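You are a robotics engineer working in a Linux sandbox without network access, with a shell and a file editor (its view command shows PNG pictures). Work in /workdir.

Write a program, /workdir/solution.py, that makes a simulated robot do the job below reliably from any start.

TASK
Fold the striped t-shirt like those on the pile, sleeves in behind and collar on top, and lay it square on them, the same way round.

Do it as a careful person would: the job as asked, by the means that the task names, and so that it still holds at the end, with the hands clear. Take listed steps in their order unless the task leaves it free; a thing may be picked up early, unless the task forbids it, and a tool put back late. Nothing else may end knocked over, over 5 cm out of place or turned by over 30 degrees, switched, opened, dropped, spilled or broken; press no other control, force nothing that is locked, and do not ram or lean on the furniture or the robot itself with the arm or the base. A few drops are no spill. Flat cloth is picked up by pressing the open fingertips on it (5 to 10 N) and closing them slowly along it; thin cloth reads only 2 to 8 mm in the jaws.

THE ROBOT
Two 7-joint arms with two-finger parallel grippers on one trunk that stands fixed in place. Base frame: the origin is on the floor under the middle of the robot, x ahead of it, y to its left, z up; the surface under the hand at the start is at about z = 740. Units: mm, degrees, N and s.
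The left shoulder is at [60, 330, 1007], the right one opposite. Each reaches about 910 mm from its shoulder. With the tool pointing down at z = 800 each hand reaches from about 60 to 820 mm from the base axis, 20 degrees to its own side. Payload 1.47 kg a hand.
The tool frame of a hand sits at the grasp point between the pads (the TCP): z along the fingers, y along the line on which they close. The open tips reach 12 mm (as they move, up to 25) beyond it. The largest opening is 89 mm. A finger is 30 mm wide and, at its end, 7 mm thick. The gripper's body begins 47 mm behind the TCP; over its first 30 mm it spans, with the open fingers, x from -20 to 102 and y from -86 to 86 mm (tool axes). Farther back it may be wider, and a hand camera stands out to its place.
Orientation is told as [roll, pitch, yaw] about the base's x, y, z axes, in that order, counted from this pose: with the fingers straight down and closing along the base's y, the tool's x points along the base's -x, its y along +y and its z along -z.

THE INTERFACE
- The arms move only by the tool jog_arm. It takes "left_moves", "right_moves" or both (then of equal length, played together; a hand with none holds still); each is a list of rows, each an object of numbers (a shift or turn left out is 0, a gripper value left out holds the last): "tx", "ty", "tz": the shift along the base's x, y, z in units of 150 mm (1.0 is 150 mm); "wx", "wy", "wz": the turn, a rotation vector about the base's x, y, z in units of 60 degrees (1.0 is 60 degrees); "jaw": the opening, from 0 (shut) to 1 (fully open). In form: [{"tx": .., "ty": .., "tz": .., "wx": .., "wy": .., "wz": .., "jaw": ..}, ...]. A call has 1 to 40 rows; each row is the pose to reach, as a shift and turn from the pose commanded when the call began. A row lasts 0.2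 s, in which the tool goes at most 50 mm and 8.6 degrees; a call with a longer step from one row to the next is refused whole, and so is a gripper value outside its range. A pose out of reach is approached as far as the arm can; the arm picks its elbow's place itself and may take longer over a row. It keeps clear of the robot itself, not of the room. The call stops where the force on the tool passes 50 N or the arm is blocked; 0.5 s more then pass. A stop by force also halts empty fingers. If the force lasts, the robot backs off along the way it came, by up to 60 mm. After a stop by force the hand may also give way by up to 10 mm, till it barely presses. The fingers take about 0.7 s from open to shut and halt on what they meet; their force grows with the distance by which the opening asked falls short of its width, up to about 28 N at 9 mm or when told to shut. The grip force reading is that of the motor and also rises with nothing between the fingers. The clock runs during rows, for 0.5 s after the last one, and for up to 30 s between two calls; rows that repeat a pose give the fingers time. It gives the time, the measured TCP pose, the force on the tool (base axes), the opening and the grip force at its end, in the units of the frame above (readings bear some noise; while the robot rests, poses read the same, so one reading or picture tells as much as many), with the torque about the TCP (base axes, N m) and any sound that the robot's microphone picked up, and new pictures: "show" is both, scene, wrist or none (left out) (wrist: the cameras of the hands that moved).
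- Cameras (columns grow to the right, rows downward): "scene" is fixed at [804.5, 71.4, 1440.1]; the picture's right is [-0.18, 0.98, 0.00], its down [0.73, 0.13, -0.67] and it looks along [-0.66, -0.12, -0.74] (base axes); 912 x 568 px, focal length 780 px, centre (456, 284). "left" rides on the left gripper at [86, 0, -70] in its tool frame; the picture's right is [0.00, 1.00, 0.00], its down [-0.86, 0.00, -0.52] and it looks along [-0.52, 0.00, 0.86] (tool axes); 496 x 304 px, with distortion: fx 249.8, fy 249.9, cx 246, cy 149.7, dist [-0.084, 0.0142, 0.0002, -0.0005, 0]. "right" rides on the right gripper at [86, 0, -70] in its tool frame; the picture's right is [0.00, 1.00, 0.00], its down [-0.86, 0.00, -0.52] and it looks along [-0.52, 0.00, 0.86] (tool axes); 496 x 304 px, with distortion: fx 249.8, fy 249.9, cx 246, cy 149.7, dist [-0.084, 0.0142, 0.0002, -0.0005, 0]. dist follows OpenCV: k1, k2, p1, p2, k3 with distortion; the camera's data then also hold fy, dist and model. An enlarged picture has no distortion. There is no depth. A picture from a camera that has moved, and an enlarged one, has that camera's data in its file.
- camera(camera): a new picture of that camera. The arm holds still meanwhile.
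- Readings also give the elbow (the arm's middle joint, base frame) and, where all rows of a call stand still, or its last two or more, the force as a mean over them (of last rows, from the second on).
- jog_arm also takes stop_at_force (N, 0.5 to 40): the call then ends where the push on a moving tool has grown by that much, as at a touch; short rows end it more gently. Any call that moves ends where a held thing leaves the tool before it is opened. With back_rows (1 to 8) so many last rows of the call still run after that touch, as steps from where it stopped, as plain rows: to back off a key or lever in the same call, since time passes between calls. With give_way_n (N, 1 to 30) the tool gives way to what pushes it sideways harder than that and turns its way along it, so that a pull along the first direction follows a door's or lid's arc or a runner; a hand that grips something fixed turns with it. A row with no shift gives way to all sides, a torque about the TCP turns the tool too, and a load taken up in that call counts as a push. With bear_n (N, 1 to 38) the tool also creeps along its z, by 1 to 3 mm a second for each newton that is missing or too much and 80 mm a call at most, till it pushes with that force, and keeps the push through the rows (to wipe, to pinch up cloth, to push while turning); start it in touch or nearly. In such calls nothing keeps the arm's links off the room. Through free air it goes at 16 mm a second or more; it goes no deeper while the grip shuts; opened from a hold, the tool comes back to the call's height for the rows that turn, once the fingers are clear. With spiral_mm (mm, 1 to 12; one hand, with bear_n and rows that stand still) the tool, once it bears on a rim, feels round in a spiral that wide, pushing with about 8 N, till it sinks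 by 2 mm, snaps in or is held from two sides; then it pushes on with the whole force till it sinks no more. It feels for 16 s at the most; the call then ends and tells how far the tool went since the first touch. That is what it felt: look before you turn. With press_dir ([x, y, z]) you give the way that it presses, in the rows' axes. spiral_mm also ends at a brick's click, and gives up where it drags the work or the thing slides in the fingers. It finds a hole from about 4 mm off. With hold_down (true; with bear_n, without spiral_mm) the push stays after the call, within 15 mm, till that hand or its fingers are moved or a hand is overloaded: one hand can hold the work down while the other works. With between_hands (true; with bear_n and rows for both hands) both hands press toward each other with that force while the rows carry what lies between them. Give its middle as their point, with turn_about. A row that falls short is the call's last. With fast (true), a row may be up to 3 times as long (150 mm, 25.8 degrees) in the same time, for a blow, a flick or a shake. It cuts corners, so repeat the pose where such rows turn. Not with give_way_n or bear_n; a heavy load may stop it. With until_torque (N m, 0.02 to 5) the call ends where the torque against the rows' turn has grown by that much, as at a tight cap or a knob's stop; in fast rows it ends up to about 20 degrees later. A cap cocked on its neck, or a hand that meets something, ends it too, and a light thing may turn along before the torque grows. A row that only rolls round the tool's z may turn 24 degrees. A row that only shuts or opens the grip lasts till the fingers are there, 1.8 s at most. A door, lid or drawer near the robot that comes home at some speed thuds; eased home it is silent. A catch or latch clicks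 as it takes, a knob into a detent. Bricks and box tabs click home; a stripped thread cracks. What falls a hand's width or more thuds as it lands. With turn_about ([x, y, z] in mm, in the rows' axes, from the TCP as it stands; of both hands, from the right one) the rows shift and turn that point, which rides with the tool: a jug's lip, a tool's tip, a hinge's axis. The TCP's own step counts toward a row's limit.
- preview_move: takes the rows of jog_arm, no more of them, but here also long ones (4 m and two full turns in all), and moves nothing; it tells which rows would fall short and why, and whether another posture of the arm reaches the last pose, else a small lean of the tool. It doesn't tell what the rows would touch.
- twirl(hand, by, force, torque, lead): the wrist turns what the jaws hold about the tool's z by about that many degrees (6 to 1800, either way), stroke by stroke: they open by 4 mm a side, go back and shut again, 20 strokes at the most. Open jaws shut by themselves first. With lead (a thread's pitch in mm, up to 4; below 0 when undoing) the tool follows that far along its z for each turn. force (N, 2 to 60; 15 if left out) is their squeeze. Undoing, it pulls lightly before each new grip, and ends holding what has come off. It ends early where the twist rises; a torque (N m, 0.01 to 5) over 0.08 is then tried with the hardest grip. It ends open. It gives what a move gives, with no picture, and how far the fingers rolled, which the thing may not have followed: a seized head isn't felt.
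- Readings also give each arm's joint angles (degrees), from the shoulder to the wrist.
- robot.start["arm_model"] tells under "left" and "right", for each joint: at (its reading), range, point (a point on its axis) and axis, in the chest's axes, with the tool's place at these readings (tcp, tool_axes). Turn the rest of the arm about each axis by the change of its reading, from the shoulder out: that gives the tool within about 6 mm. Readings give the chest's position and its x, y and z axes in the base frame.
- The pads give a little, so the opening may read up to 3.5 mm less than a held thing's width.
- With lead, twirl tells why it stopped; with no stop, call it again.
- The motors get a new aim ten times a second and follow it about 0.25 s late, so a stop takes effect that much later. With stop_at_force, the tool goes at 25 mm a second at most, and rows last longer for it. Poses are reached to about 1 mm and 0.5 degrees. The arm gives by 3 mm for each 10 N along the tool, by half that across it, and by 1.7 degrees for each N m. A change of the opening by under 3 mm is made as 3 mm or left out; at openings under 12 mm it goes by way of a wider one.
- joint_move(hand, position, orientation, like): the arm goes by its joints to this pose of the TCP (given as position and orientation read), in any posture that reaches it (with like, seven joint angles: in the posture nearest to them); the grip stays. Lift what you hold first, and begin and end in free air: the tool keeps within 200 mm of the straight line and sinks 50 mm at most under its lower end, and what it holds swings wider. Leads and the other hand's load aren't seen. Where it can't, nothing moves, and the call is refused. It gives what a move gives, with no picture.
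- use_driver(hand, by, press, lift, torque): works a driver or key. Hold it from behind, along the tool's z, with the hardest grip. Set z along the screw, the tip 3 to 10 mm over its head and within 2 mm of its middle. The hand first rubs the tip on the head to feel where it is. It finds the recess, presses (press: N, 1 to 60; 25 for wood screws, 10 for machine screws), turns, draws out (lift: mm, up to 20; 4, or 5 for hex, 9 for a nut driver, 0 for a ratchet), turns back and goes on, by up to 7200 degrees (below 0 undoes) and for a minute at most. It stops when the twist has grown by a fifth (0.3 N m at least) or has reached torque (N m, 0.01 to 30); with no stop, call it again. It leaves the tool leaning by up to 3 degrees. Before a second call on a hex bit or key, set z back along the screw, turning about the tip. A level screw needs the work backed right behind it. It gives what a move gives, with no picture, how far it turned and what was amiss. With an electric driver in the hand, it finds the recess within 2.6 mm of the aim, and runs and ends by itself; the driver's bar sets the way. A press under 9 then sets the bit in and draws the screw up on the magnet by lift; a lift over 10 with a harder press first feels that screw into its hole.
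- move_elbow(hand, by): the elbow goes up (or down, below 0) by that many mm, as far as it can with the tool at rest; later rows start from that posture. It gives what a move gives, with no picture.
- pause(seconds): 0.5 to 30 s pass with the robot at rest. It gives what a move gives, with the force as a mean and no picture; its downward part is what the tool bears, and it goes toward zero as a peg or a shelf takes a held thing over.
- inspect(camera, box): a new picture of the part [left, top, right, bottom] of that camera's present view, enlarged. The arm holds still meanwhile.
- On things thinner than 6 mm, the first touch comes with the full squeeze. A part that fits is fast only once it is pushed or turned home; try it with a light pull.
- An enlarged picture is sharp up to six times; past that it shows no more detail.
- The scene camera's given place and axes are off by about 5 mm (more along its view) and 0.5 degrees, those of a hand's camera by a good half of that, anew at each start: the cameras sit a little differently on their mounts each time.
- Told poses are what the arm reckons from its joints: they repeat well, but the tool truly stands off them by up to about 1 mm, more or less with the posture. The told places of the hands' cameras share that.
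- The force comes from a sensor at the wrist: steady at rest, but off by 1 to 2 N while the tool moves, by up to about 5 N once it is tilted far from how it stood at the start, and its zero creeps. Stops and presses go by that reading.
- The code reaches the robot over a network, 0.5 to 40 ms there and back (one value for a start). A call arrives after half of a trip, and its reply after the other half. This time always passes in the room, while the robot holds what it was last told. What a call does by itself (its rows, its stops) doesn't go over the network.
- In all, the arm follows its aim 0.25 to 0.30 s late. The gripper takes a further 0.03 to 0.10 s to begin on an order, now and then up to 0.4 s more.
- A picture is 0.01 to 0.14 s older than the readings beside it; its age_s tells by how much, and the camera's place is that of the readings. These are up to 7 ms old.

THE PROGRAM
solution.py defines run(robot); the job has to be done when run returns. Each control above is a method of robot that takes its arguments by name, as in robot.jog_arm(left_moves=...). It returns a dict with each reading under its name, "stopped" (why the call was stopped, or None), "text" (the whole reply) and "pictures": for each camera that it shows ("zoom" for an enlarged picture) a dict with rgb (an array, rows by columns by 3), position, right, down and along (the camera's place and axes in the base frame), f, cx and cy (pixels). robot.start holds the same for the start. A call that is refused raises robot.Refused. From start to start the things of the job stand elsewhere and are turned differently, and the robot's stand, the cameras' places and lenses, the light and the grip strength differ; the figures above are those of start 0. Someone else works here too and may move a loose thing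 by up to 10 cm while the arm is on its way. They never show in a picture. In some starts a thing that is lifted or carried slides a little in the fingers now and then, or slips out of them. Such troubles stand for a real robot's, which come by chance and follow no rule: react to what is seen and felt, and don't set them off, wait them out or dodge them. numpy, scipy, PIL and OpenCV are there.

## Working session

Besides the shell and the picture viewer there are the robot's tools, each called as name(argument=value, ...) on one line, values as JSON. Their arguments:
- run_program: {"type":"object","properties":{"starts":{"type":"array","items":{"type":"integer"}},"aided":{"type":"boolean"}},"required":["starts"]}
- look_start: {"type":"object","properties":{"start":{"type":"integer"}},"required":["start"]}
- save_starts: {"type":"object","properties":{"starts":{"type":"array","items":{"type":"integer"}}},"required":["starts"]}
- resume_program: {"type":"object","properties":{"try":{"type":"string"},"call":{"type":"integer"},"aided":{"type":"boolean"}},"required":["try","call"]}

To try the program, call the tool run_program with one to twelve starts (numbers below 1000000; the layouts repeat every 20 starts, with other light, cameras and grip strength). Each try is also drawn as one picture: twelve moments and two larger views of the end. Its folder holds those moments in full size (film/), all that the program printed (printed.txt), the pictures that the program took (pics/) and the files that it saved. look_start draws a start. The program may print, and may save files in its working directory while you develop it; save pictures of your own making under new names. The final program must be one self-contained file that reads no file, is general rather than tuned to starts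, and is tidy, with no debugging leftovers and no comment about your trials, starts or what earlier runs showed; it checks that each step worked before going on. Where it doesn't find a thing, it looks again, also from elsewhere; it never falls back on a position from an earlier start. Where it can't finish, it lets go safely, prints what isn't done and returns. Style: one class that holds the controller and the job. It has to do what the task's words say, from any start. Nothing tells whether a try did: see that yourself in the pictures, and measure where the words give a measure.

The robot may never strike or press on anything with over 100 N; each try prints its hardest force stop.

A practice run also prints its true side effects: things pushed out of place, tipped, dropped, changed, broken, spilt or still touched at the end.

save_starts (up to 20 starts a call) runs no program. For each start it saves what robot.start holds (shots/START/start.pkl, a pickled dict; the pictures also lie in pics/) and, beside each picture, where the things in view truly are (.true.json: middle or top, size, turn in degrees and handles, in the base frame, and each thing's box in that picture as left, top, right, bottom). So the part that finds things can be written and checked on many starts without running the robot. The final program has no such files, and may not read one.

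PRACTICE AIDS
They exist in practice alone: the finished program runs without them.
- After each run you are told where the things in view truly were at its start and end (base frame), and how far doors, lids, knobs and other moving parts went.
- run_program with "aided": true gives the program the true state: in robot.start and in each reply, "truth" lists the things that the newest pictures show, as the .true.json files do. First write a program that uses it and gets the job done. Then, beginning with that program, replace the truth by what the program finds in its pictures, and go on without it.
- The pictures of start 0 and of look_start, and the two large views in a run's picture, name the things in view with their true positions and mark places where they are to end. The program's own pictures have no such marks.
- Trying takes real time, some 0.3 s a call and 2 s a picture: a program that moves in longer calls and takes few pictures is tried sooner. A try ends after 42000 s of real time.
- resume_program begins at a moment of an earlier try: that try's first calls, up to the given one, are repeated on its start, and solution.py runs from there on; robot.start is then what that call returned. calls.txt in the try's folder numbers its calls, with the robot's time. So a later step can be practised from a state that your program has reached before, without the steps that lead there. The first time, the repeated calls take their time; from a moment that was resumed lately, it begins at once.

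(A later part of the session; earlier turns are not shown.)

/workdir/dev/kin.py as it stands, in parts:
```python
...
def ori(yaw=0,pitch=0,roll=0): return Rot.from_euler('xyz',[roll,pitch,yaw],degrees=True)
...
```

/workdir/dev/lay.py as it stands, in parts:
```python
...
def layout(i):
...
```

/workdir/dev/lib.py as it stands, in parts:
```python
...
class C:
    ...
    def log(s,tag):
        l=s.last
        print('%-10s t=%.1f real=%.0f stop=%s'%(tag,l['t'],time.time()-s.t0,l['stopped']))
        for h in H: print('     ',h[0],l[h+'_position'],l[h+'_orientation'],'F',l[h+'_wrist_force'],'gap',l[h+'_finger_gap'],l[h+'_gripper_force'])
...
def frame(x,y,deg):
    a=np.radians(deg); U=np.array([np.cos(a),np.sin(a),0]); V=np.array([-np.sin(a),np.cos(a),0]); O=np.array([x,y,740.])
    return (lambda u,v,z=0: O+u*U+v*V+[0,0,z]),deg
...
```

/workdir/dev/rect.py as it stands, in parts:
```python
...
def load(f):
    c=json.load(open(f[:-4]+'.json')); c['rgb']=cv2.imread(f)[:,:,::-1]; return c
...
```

View /workdir/dev/view.png

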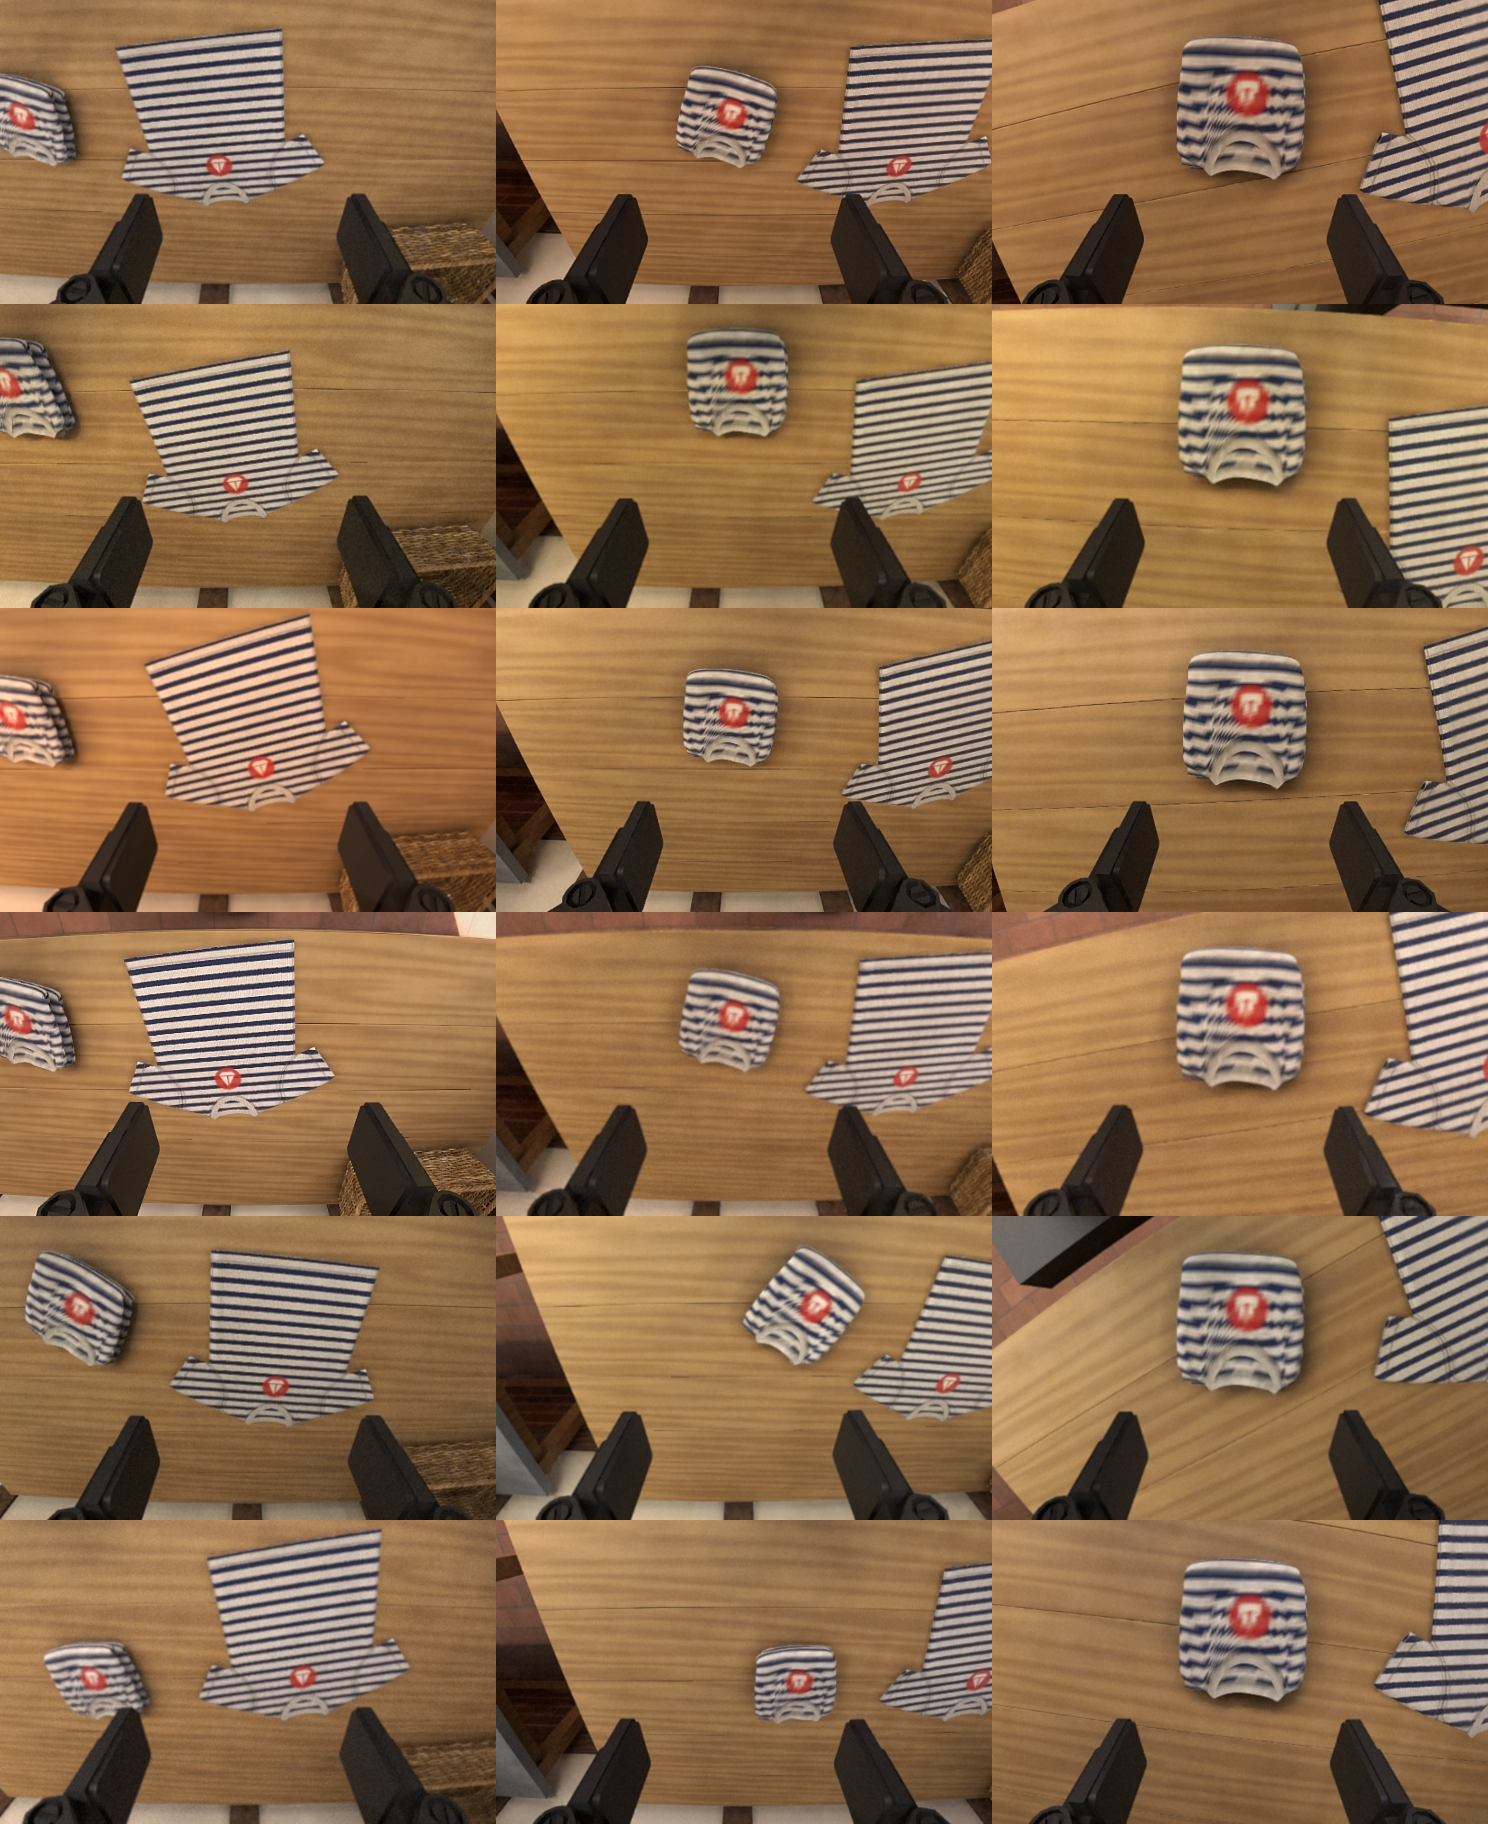

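```bash
cd /workdir/dev; cat > vis.py <<'E'
import numpy as np, cv2
from scipy import ndimage as ndi
from scipy.spatial.transform import Rotation as Rot
TABLE=740.
AREA=(120,900,-700,560)
def project(pic,pts):
    d=pts-pic['position']; depth=d@pic['along']
    depth=np.where(depth>1,depth,np.nan)
    x,y=d@pic['right']/depth,d@pic['down']/depth
    r=x*x+y*y; r=np.where(r<2.5,r,np.nan)
    k1,k2,p1,p2,k3=pic.get('dist',np.zeros(5))
    g=1+r*(k1+r*(k2+r*k3))
    x,y=x*g+2*p1*x*y+p2*(r+2*x*x),y*g+p1*(r+2*y*y)+2*p2*x*y
    return np.nan_to_num(np.stack([pic['cx']+pic['f']*x,pic['cy']+pic.get('fy',pic['f'])*y],-1),nan=-99).astype('f4')
def finger_mask(pic,gap=89):
    axes=np.array([-.86*pic['down']-.52*pic['along'],pic['right'],-.52*pic['down']+.86*pic['along']])
    m=np.zeros(pic['rgb'].shape[:2],'u1')
    for s in(-1,1):
        pts=np.array([[x,s*y,z] for x in(-18,18) for y,z in((gap/2-2,15),(gap/2+10,15),(gap/2-2,-30),(gap/2+26,-30))])
        cv2.fillConvexPoly(m,cv2.convexHull(project(pic,pic['position']+(pts-[86,0,-70])@axes).astype('i4')),1)
    return cv2.dilate(m,np.ones((13,13),'u1'))
def disk(r): return cv2.getStructuringElement(cv2.MORPH_ELLIPSE,(2*r+1,2*r+1))
def garments(pic,z,dbg=None):
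    x0,x1,y0,y1=AREA
    X,Y=np.meshgrid(np.arange(x0,x1,dtype='f4'),np.arange(y0,y1,dtype='f4'),indexing='ij')
    uv=project(pic,np.stack([X,Y,np.full_like(X,z)],-1))
    img=cv2.remap(pic['rgb'],uv,None,cv2.INTER_LINEAR,borderMode=cv2.BORDER_REPLICATE).astype('f4')+6
    seen=cv2.remap(1-finger_mask(pic),uv,None,cv2.INTER_NEAREST)>0
    img=cv2.GaussianBlur(img,(0,0),1)
    warm=np.log(img[...,0]/img[...,2]); red=np.log(img[...,0]/img[...,1]); lum=np.log(img.mean(2))
    local=cv2.GaussianBlur(lum,(0,0),9); rough=cv2.GaussianBlur(abs(lum-local),(0,0),9)
    plain=seen&(rough<.06)
    wood=np.median(warm[plain]); woodl=np.median(lum[plain]); woodr=np.median(red[plain])
    cool=seen&(warm<wood-.27)
    light=cool&(lum>woodl-.25)
    dark=cool&(lum<local-.15)&(warm<wood-.6)
    logo=seen&(red>woodr+.35)&(lum>woodl-.8)
    near=lambda m,r: cv2.dilate(m.astype('u1'),disk(r))>0
    cloth=cool&near(light,12)&near(dark,36)
    cloth=cv2.morphologyEx(cloth.astype('u1'),cv2.MORPH_CLOSE,disk(2))
    cloth=cv2.morphologyEx(ndi.binary_fill_holes(cloth).astype('u1'),cv2.MORPH_OPEN,disk(3))
    lab,n=ndi.label(cloth); out=[]
    gx,gy=np.gradient(cv2.GaussianBlur(lum,(0,0),1.5)); unseen=near(~seen,3)
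    for k in range(1,n+1):
        m=lab==k
        if m.sum()<8000 or not .08<dark[m].mean()<.6: continue
        inner=cv2.erode(m.astype('u1'),disk(8))>0; inner&=~near(logo,6)
        w=((gx+1j*gy)[inner]**2).sum()
        lg=logo&m
        out.append(dict(pts=np.c_[X[m],Y[m]],angle=np.degrees(np.angle(w))/2,whole=not (m&unseen).any(),logo=np.array([X[lg].mean(),Y[lg].mean()]) if lg.sum()>300 else None,nlogo=lg.sum(),dark=dark[m].mean()))
    if dbg is not None:
        v=img[...,::-1].clip(0,255).astype('u1').copy(); v[~seen]//=3
        cv2.drawContours(v,cv2.findContours(cloth,cv2.RETR_LIST,cv2.CHAIN_APPROX_NONE)[0],-1,(0,255,0),1); v[logo]=(255,0,255); dbg.append(v[::-1,::-1])
        print('   wood',wood.round(2),'white',np.median(warm[light]).round(2),'navy',np.median(warm[dark]).round(2),'lum',(np.median(lum[light])-woodl).round(2),'red',(np.percentile(red[logo],50)-woodr).round(2) if logo.any() else None)
    return out
def local(pts,o,a):
    c,s=np.cos(np.radians(a)),np.sin(np.radians(a)); d=pts-o
    return d@[c,s],d@[-s,c]
def extent(u,v,stations,half=3):
    return np.array([(v[m].min(),v[m].max()) if (m:=abs(u-s)<=half).any() else (np.nan,np.nan) for s in stations]).T
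def measure(g,lo,hi):
    o,a=g['pts'].mean(0),g['angle']
    for _ in range(2):
        u,v=local(g['pts'],o,a); u0,u1=np.percentile(u,[.05,99.95])
        st=u0+(u1-u0)*np.linspace(lo,hi,15); r,l=extent(u,v,st)
        k,b=np.polyfit(st,(r+l)/2,1); mid=(u0+u1)/2
        o=o+Rot.from_euler('z',a,degrees=True).apply([mid,b+k*mid,0])[:2]; a+=np.degrees(np.arctan(k))
    u,v=local(g['pts'],o,a); w=np.median(l-r)
    hem,top=extent(v,u,np.linspace(-.3,.3,9)*w)
    return o,a,w,np.median(hem),top[4],u.max()
def ray(pic,pt):
    d=pt-pic['position']; return pic['position'],d/np.linalg.norm(d)
if __name__=='__main__':
    import pickle,glob,time
    dbg=[]
    for f in sorted(glob.glob('/workdir/runs/014_*/look.pkl')):
        d=pickle.load(open(f,'rb')); T=d['truth']; t0=time.time()
        s=[t for t in T if t['name']=='striped t-shirt'][0]; c=np.array(s['own_corners']); hem=(c[0]+c[1])[:2]/2; dn=np.array(s['neck'][:2])-hem; a0=np.degrees(np.arctan2(dn[1],dn[0]))
        p=[t for t in T if t['name'].startswith('folded') and t['centre'][2]>760][0]
        gs=garments(d['left'],743,dbg); g=max(gs,key=lambda g:len(g['pts']))
        o,a,w,h,n,tp=measure(g,.05,.5); uo,vo=local(o,hem,a0)
        print(f[-17:-9],'shirt',len(g['pts']),g['whole'],'stripe %.1f side %.1f hem %.1f v %.1f w %.1f neck %.1f top %.1f'%(g['angle']-a0,a-a0,uo+h,vo,w,n-h,tp-h),np.round(local(g['logo'],hem,a0)),g['nlogo'],round(g['dark'],2),round(time.time()-t0,2))
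        ga=min(garments(d['right'],775),key=lambda g:np.linalg.norm(g['pts'].mean(0)-p['centre'][:2]))
        g=min(garments(d['pile'],770,dbg),key=lambda g:np.linalg.norm(g['pts'].mean(0)-p['centre'][:2]))
        o,a,w,h,n,tp=measure(g,.2,.75); b0=p['yaw']+90
        (p1,d1),(p2,d2)=ray(d['right'],np.r_[ga['logo'],775]),ray(d['pile'],np.r_[g['logo'],770])
        t=np.linalg.lstsq(np.c_[d1,-d2],p2-p1,rcond=None)[0]
        print('         pile',len(g['pts']),g['whole'],'stripe %.1f side %.1f'%(g['angle']-b0,a-b0),np.round(local(o,p['centre'][:2],b0),1),'w %.1f len %.1f'%(w,tp-h),'logo',np.round(local(g['logo'],p['centre'][:2],b0)),'z %.0f'%(p1+t[0]*d1)[2],'first',np.round(ga['pts'].mean(0)-p['centre'][:2]),round(ga['angle']-b0),round(g['dark'],2))
    ims=[cv2.resize(v,None,fx=.4,fy=.4,interpolation=cv2.INTER_AREA) for v in dbg[:12]]
    cv2.imwrite('view.png',np.vstack([np.hstack(ims[i:i+4]) for i in range(0,12,4)]))
E
python3 vis.py
```

```text
   wood 0.72 white 0.15 navy -0.04 lum 0.36 red 0.53
start100 shirt 99550 False stripe 0.1 side 0.0 hem 1.1 v 4.2 w 267.8 neck 340.4 top 352.0 [249.   4.] 1159 0.29 0.34
   wood 0.82 white 0.27 navy -0.01 lum 0.32 red 0.62
         pile 25014 True stripe 1.1 side -0.2 [-1.1 -1.7] w 158.9 len 173.4 logo [-16.   6.] z 777 first [-5. -1.] 1 0.23
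   wood 0.82 white 0.23 navy 0.11 lum 0.35 red 0.49
start101 shirt 88893 False stripe -0.2 side 0.1 hem -4.8 v -3.3 w 270.6 neck 325.6 top 356.2 [247.  -4.] 1139 0.29 0.24
   wood 0.85 white 0.28 navy 0.03 lum 0.28 red 0.6
         pile 25201 True stripe 1.8 side 0.9 [-2.8 -0.5] w 158.4 len 173.5 logo [-18.   7.] z 778 first [-10.   3.] 2 0.22
   wood 0.8 white 0.21 navy 0.05 lum 0.38 red 0.55
start102 shirt 100922 False stripe 0.6 side 0.6 hem -5.4 v -0.5 w 271.5 neck 326.2 top 355.4 [245.  -1.] 1162 0.29 0.24
   wood 0.83 white 0.27 navy 0.07 lum 0.24 red 0.56
         pile 24942 True stripe 2.2 side 1.0 [-0.2 -0.4] w 157.1 len 173.5 logo [-16.   7.] z 772 first [-5. -1.] 2 0.21
   wood 0.79 white 0.2 navy 0.03 lum 0.42 red 0.51
start103 shirt 100834 False stripe 0.2 side -0.0 hem 0.1 v -1.2 w 266.5 neck 338.7 top 350.7 [247.  -1.] 1203 0.3 0.24
   wood 0.75 white 0.22 navy -0.05 lum 0.26 red 0.63
         pile 25409 True stripe 1.2 side 0.3 [2.6 0.4] w 159.7 len 175.2 logo [-13.   9.] z 779 first [-3.  2.] 1 0.22
   wood 0.94 white 0.37 navy 0.25 lum 0.36 red 0.53
start104 shirt 102758 True stripe 0.5 side 0.4 hem -1.6 v 0.2 w 270.5 neck 323.8 top 355.7 [248.   1.] 1167 0.25 0.24
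   wood 0.78 white 0.24 navy 0.01 lum 0.25 red 0.64
         pile 23449 True stripe 1.4 side 0.2 [-0.2  3.5] w 153.5 len 168.2 logo [-15.  11.] z 774 first [-5.  5.] 2 0.22
   wood 0.74 white 0.17 navy 0.04 lum 0.33 red 0.5
start105 shirt 102072 False stripe -0.5 side -0.5 hem 0.5 v -1.4 w 269.4 neck 325.8 top 356.0 [252.  -2.] 1023 0.26 0.27
   wood 0.8 white 0.24 navy -0.03 lum 0.27 red 0.56
         pile 25070 True stripe 2.1 side 0.4 [ 0.9 -1.1] w 158.9 len 173.1 logo [-15.   6.] z 776 first [-5.  1.] 2 0.23
   wood 0.74 white 0.16 navy -0.09 lum 0.44 red 0.55
start106 shirt 103139 False stripe 0.1 side 0.4 hem -6.3 v 6.6 w 271.7 neck 345.2 top 357.9 [245.   6.] 1334 0.32 0.24
   wood 0.77 white 0.2 navy -0.02 lum 0.3 red 0.61
         pile 25070 True stripe 1.6 side 0.7 [-4.8 -1.2] w 158.7 len 174.0 logo [-20.   6.] z 772 first [-11.   1.] 2 0.21
   wood 0.75 white 0.21 navy 0.06 lum 0.35 red 0.52
start107 shirt 95449 False stripe -0.1 side 0.0 hem 1.2 v -3.6 w 271.8 neck 325.8 top 358.1 [253.  -3.] 1105 0.25 0.25
   wood 0.4 white -0.11 navy -0.4 lum 0.29 red 0.56
         pile 24201 True stripe 1.2 side -0.2 [0.1 3.7] w 155.2 len 169.9 logo [-15.  11.] z 775 first [-5.  7.] 1 0.22
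   wood 0.71 white 0.16 navy -0.03 lum 0.36 red 0.56
start108 shirt 102184 False stripe -0.0 side 0.1 hem -2.9 v 4.1 w 273.1 neck 348.3 top 360.3 [250.   5.] 1229 0.29 0.26
   wood 0.67 white 0.15 navy -0.1 lum 0.22 red 0.63
         pile 24890 True stripe 1.3 side 0.2 [-2.3 -0.6] w 158.0 len 172.0 logo [-17.   7.] z 774 first [-5. -1.] 1 0.21
   wood 0.95 white 0.35 navy 0.2 lum 0.44 red 0.55
start109 shirt 103818 False stripe 0.1 side 0.0 hem -4.1 v -0.6 w 271.2 neck 345.2 top 357.3 [246.   0.] 1358 0.31 0.25
   wood 0.8 white 0.26 navy -0.02 lum 0.28 red 0.6
         pile 24019 True stripe 1.1 side -0.3 [-6.  -0.5] w 155.2 len 170.1 logo [-21.   7.] z 772 first [-12.   2.] 1 0.23
   wood 0.7 white 0.13 navy -0.01 lum 0.31 red 0.52
start110 shirt 102866 False stripe 0.2 side -0.1 hem -8.8 v -1.5 w 271.9 neck 326.3 top 356.9 [243.  -1.] 1070 0.27 0.26
   wood 0.68 white 0.13 navy -0.15 lum 0.31 red 0.62
         pile 25372 True stripe 2.1 side 0.5 [0.2 1. ] w 158.9 len 175.2 logo [-15.   9.] z 778 first [-7. -1.] 2 0.23
   wood 0.71 white 0.13 navy -0.06 lum 0.39 red 0.53
start111 shirt 99739 False stripe 0.4 side 0.3 hem 5.1 v -0.1 w 264.3 neck 336.7 top 348.2 [250.   1.] 1181 0.29 0.27
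   wood 0.72 white 0.19 navy -0.08 lum 0.25 red 0.63
         pile 25429 True stripe 2.1 side 0.9 [-2.7  1.3] w 159.0 len 174.4 logo [-19.   9.] z 780 first [-7.  3.] 2 0.22
```

View /workdir/dev/view.png

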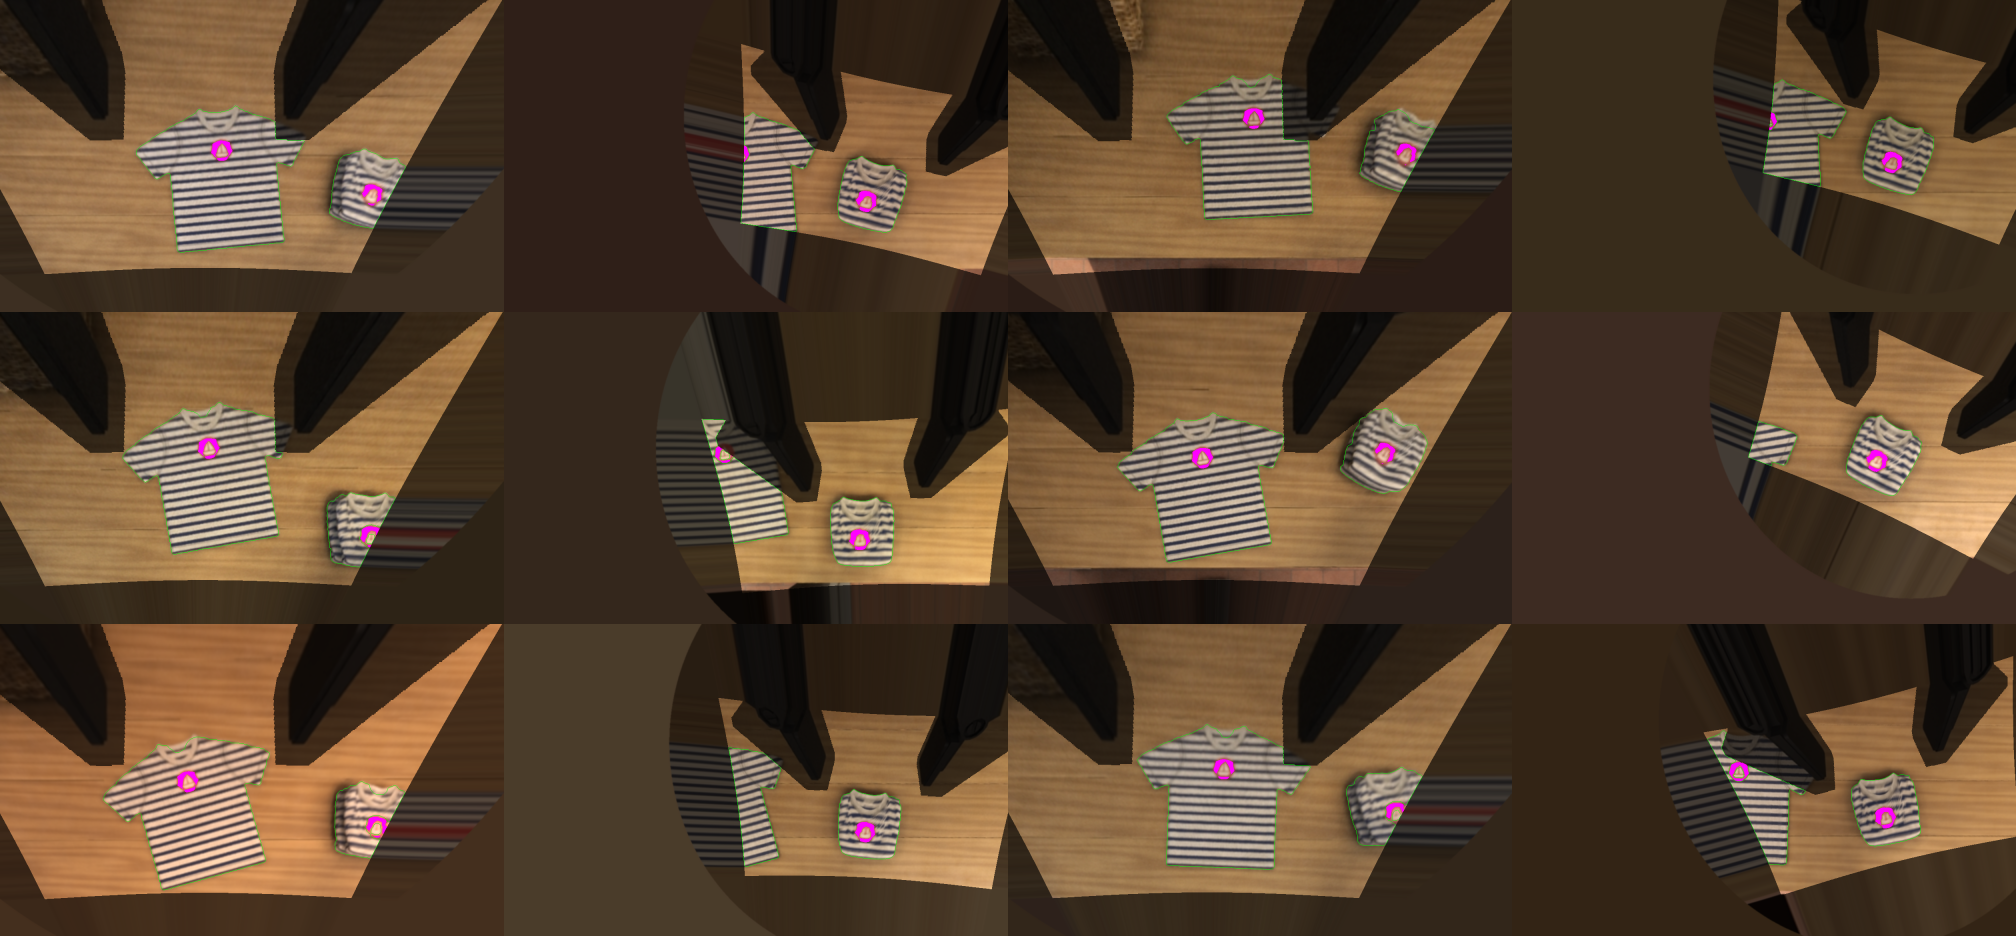

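```bash
cd /workdir/dev; cat > k5.py <<'E'
import sys; sys.path.insert(0,'/workdir/dev')
from kin import *; from lay import *
def slack(h,p,q):
    sh=np.array([60,330*(1 if h=='left' else -1),1007]); z=q.apply([0,0,-1.]); c=p-271.5*z-sh
    al=c@z; return 649-np.hypot(al,np.linalg.norm(c-al*z)-76)
path=[(0,0,0),(87,140,0),(122,142,10),(105,113,15),(15,34,33),(-12,13,33),(-42,25,33),(-62,80,33)]
for i in range(20):
    P,a=frame(*layout(i)[0]); G,b=frame(*layout(i)[1]); line=''
    for first in (1,-1):
        worst=[]; clear=999
        for sg,shift in ((first,0),(-first,32*first)):
            for h,u in zip(('left','right')[::sg],(298,22)):
                for k,(d,z,t0) in enumerate(path):
                    p=P(u,shift+sg*(80-d),z)
                    ts=sorted(range(-10,50,2) if k else [0],key=lambda t:abs(t-t0))
                    ok=[t for t in ts if slack(h,p,ori(a,0,-sg*t))>8]
                    if not ok: worst.append('%s%s%d:X'%('LR'[sg<0],h[0],k))
                    elif abs(ok[0]-t0)>3: worst.append('%s%s%d:%d'%('LR'[sg<0],h[0],k,ok[0]))
                    if sg<0 and k==6:
                        e=P(u,shift+sg*(80-d)); dd=(e-G(0,0))[:2]; c,s=np.cos(np.radians(b)),np.sin(np.radians(b))
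                        clear=min(clear,np.hypot(max(abs(dd@[c,s])-95,0),max(abs(dd@[-s,c])-88,0)))
        line+=' | %s clear %d %s'%('LR'[first<0],clear,' '.join(worst))
    print(i,np.round(layout(i)[0]),line)
E
python3 k5.py
```

```text
0 [280. -22.   6.]  | L clear 143  | R clear 111 
1 [362. -64.   3.]  | L clear 151 Ll1:4 Rl7:24 | R clear 121 Rl6:24 Rl7:18 Ll1:12 Ll2:18
2 [321.  -2.  10.]  | L clear 161  | R clear 129 
3 [295.  32.  10.]  | L clear 250  | R clear 223 
4 [270.  25.  15.]  | L clear 204  | R clear 173 
5 [290.  30.  -2.]  | L clear 214  | R clear 184 
6 [286.  -6.   6.]  | L clear 153  | R clear 121 
7 [339.  -2.  -7.]  | L clear 205  | R clear 177 
8 [288. 138.  -5.]  | L clear 153 Lr4:26 Lr5:20 Lr6:14 Lr7:10 Rr1:6 | R clear 123 Lr5:28 Lr6:22 Lr7:16
9 [275.  10.  -1.]  | L clear 198  | R clear 166 
10 [266. 135.  10.]  | L clear 226 Lr5:26 Lr6:20 Lr7:14 Rr1:14 Rr2:22 | R clear 196 Rr1:8 Rr2:16 Lr6:26 Lr7:22
11 [270.  38.   2.]  | L clear 232  | R clear 201 
12 [306.  13.   9.]  | L clear 215  | R clear 185 
13 [338.  -8.   7.]  | L clear 194  | R clear 162 
14 [272.   4.  13.]  | L clear 144  | R clear 112 
15 [306.  62.   6.]  | L clear 192 Lr7:28 Rr1:4 | R clear 160 
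16 [316. -10.   7.]  | L clear 96  | R clear 66 
17 [294.  -6.   9.]  | L clear 137  | R clear 111 
18 [270.  30.   7.]  | L clear 215  | R clear 183 
19 [288. -28.  -3.]  | L clear 210  | R clear 179 
```

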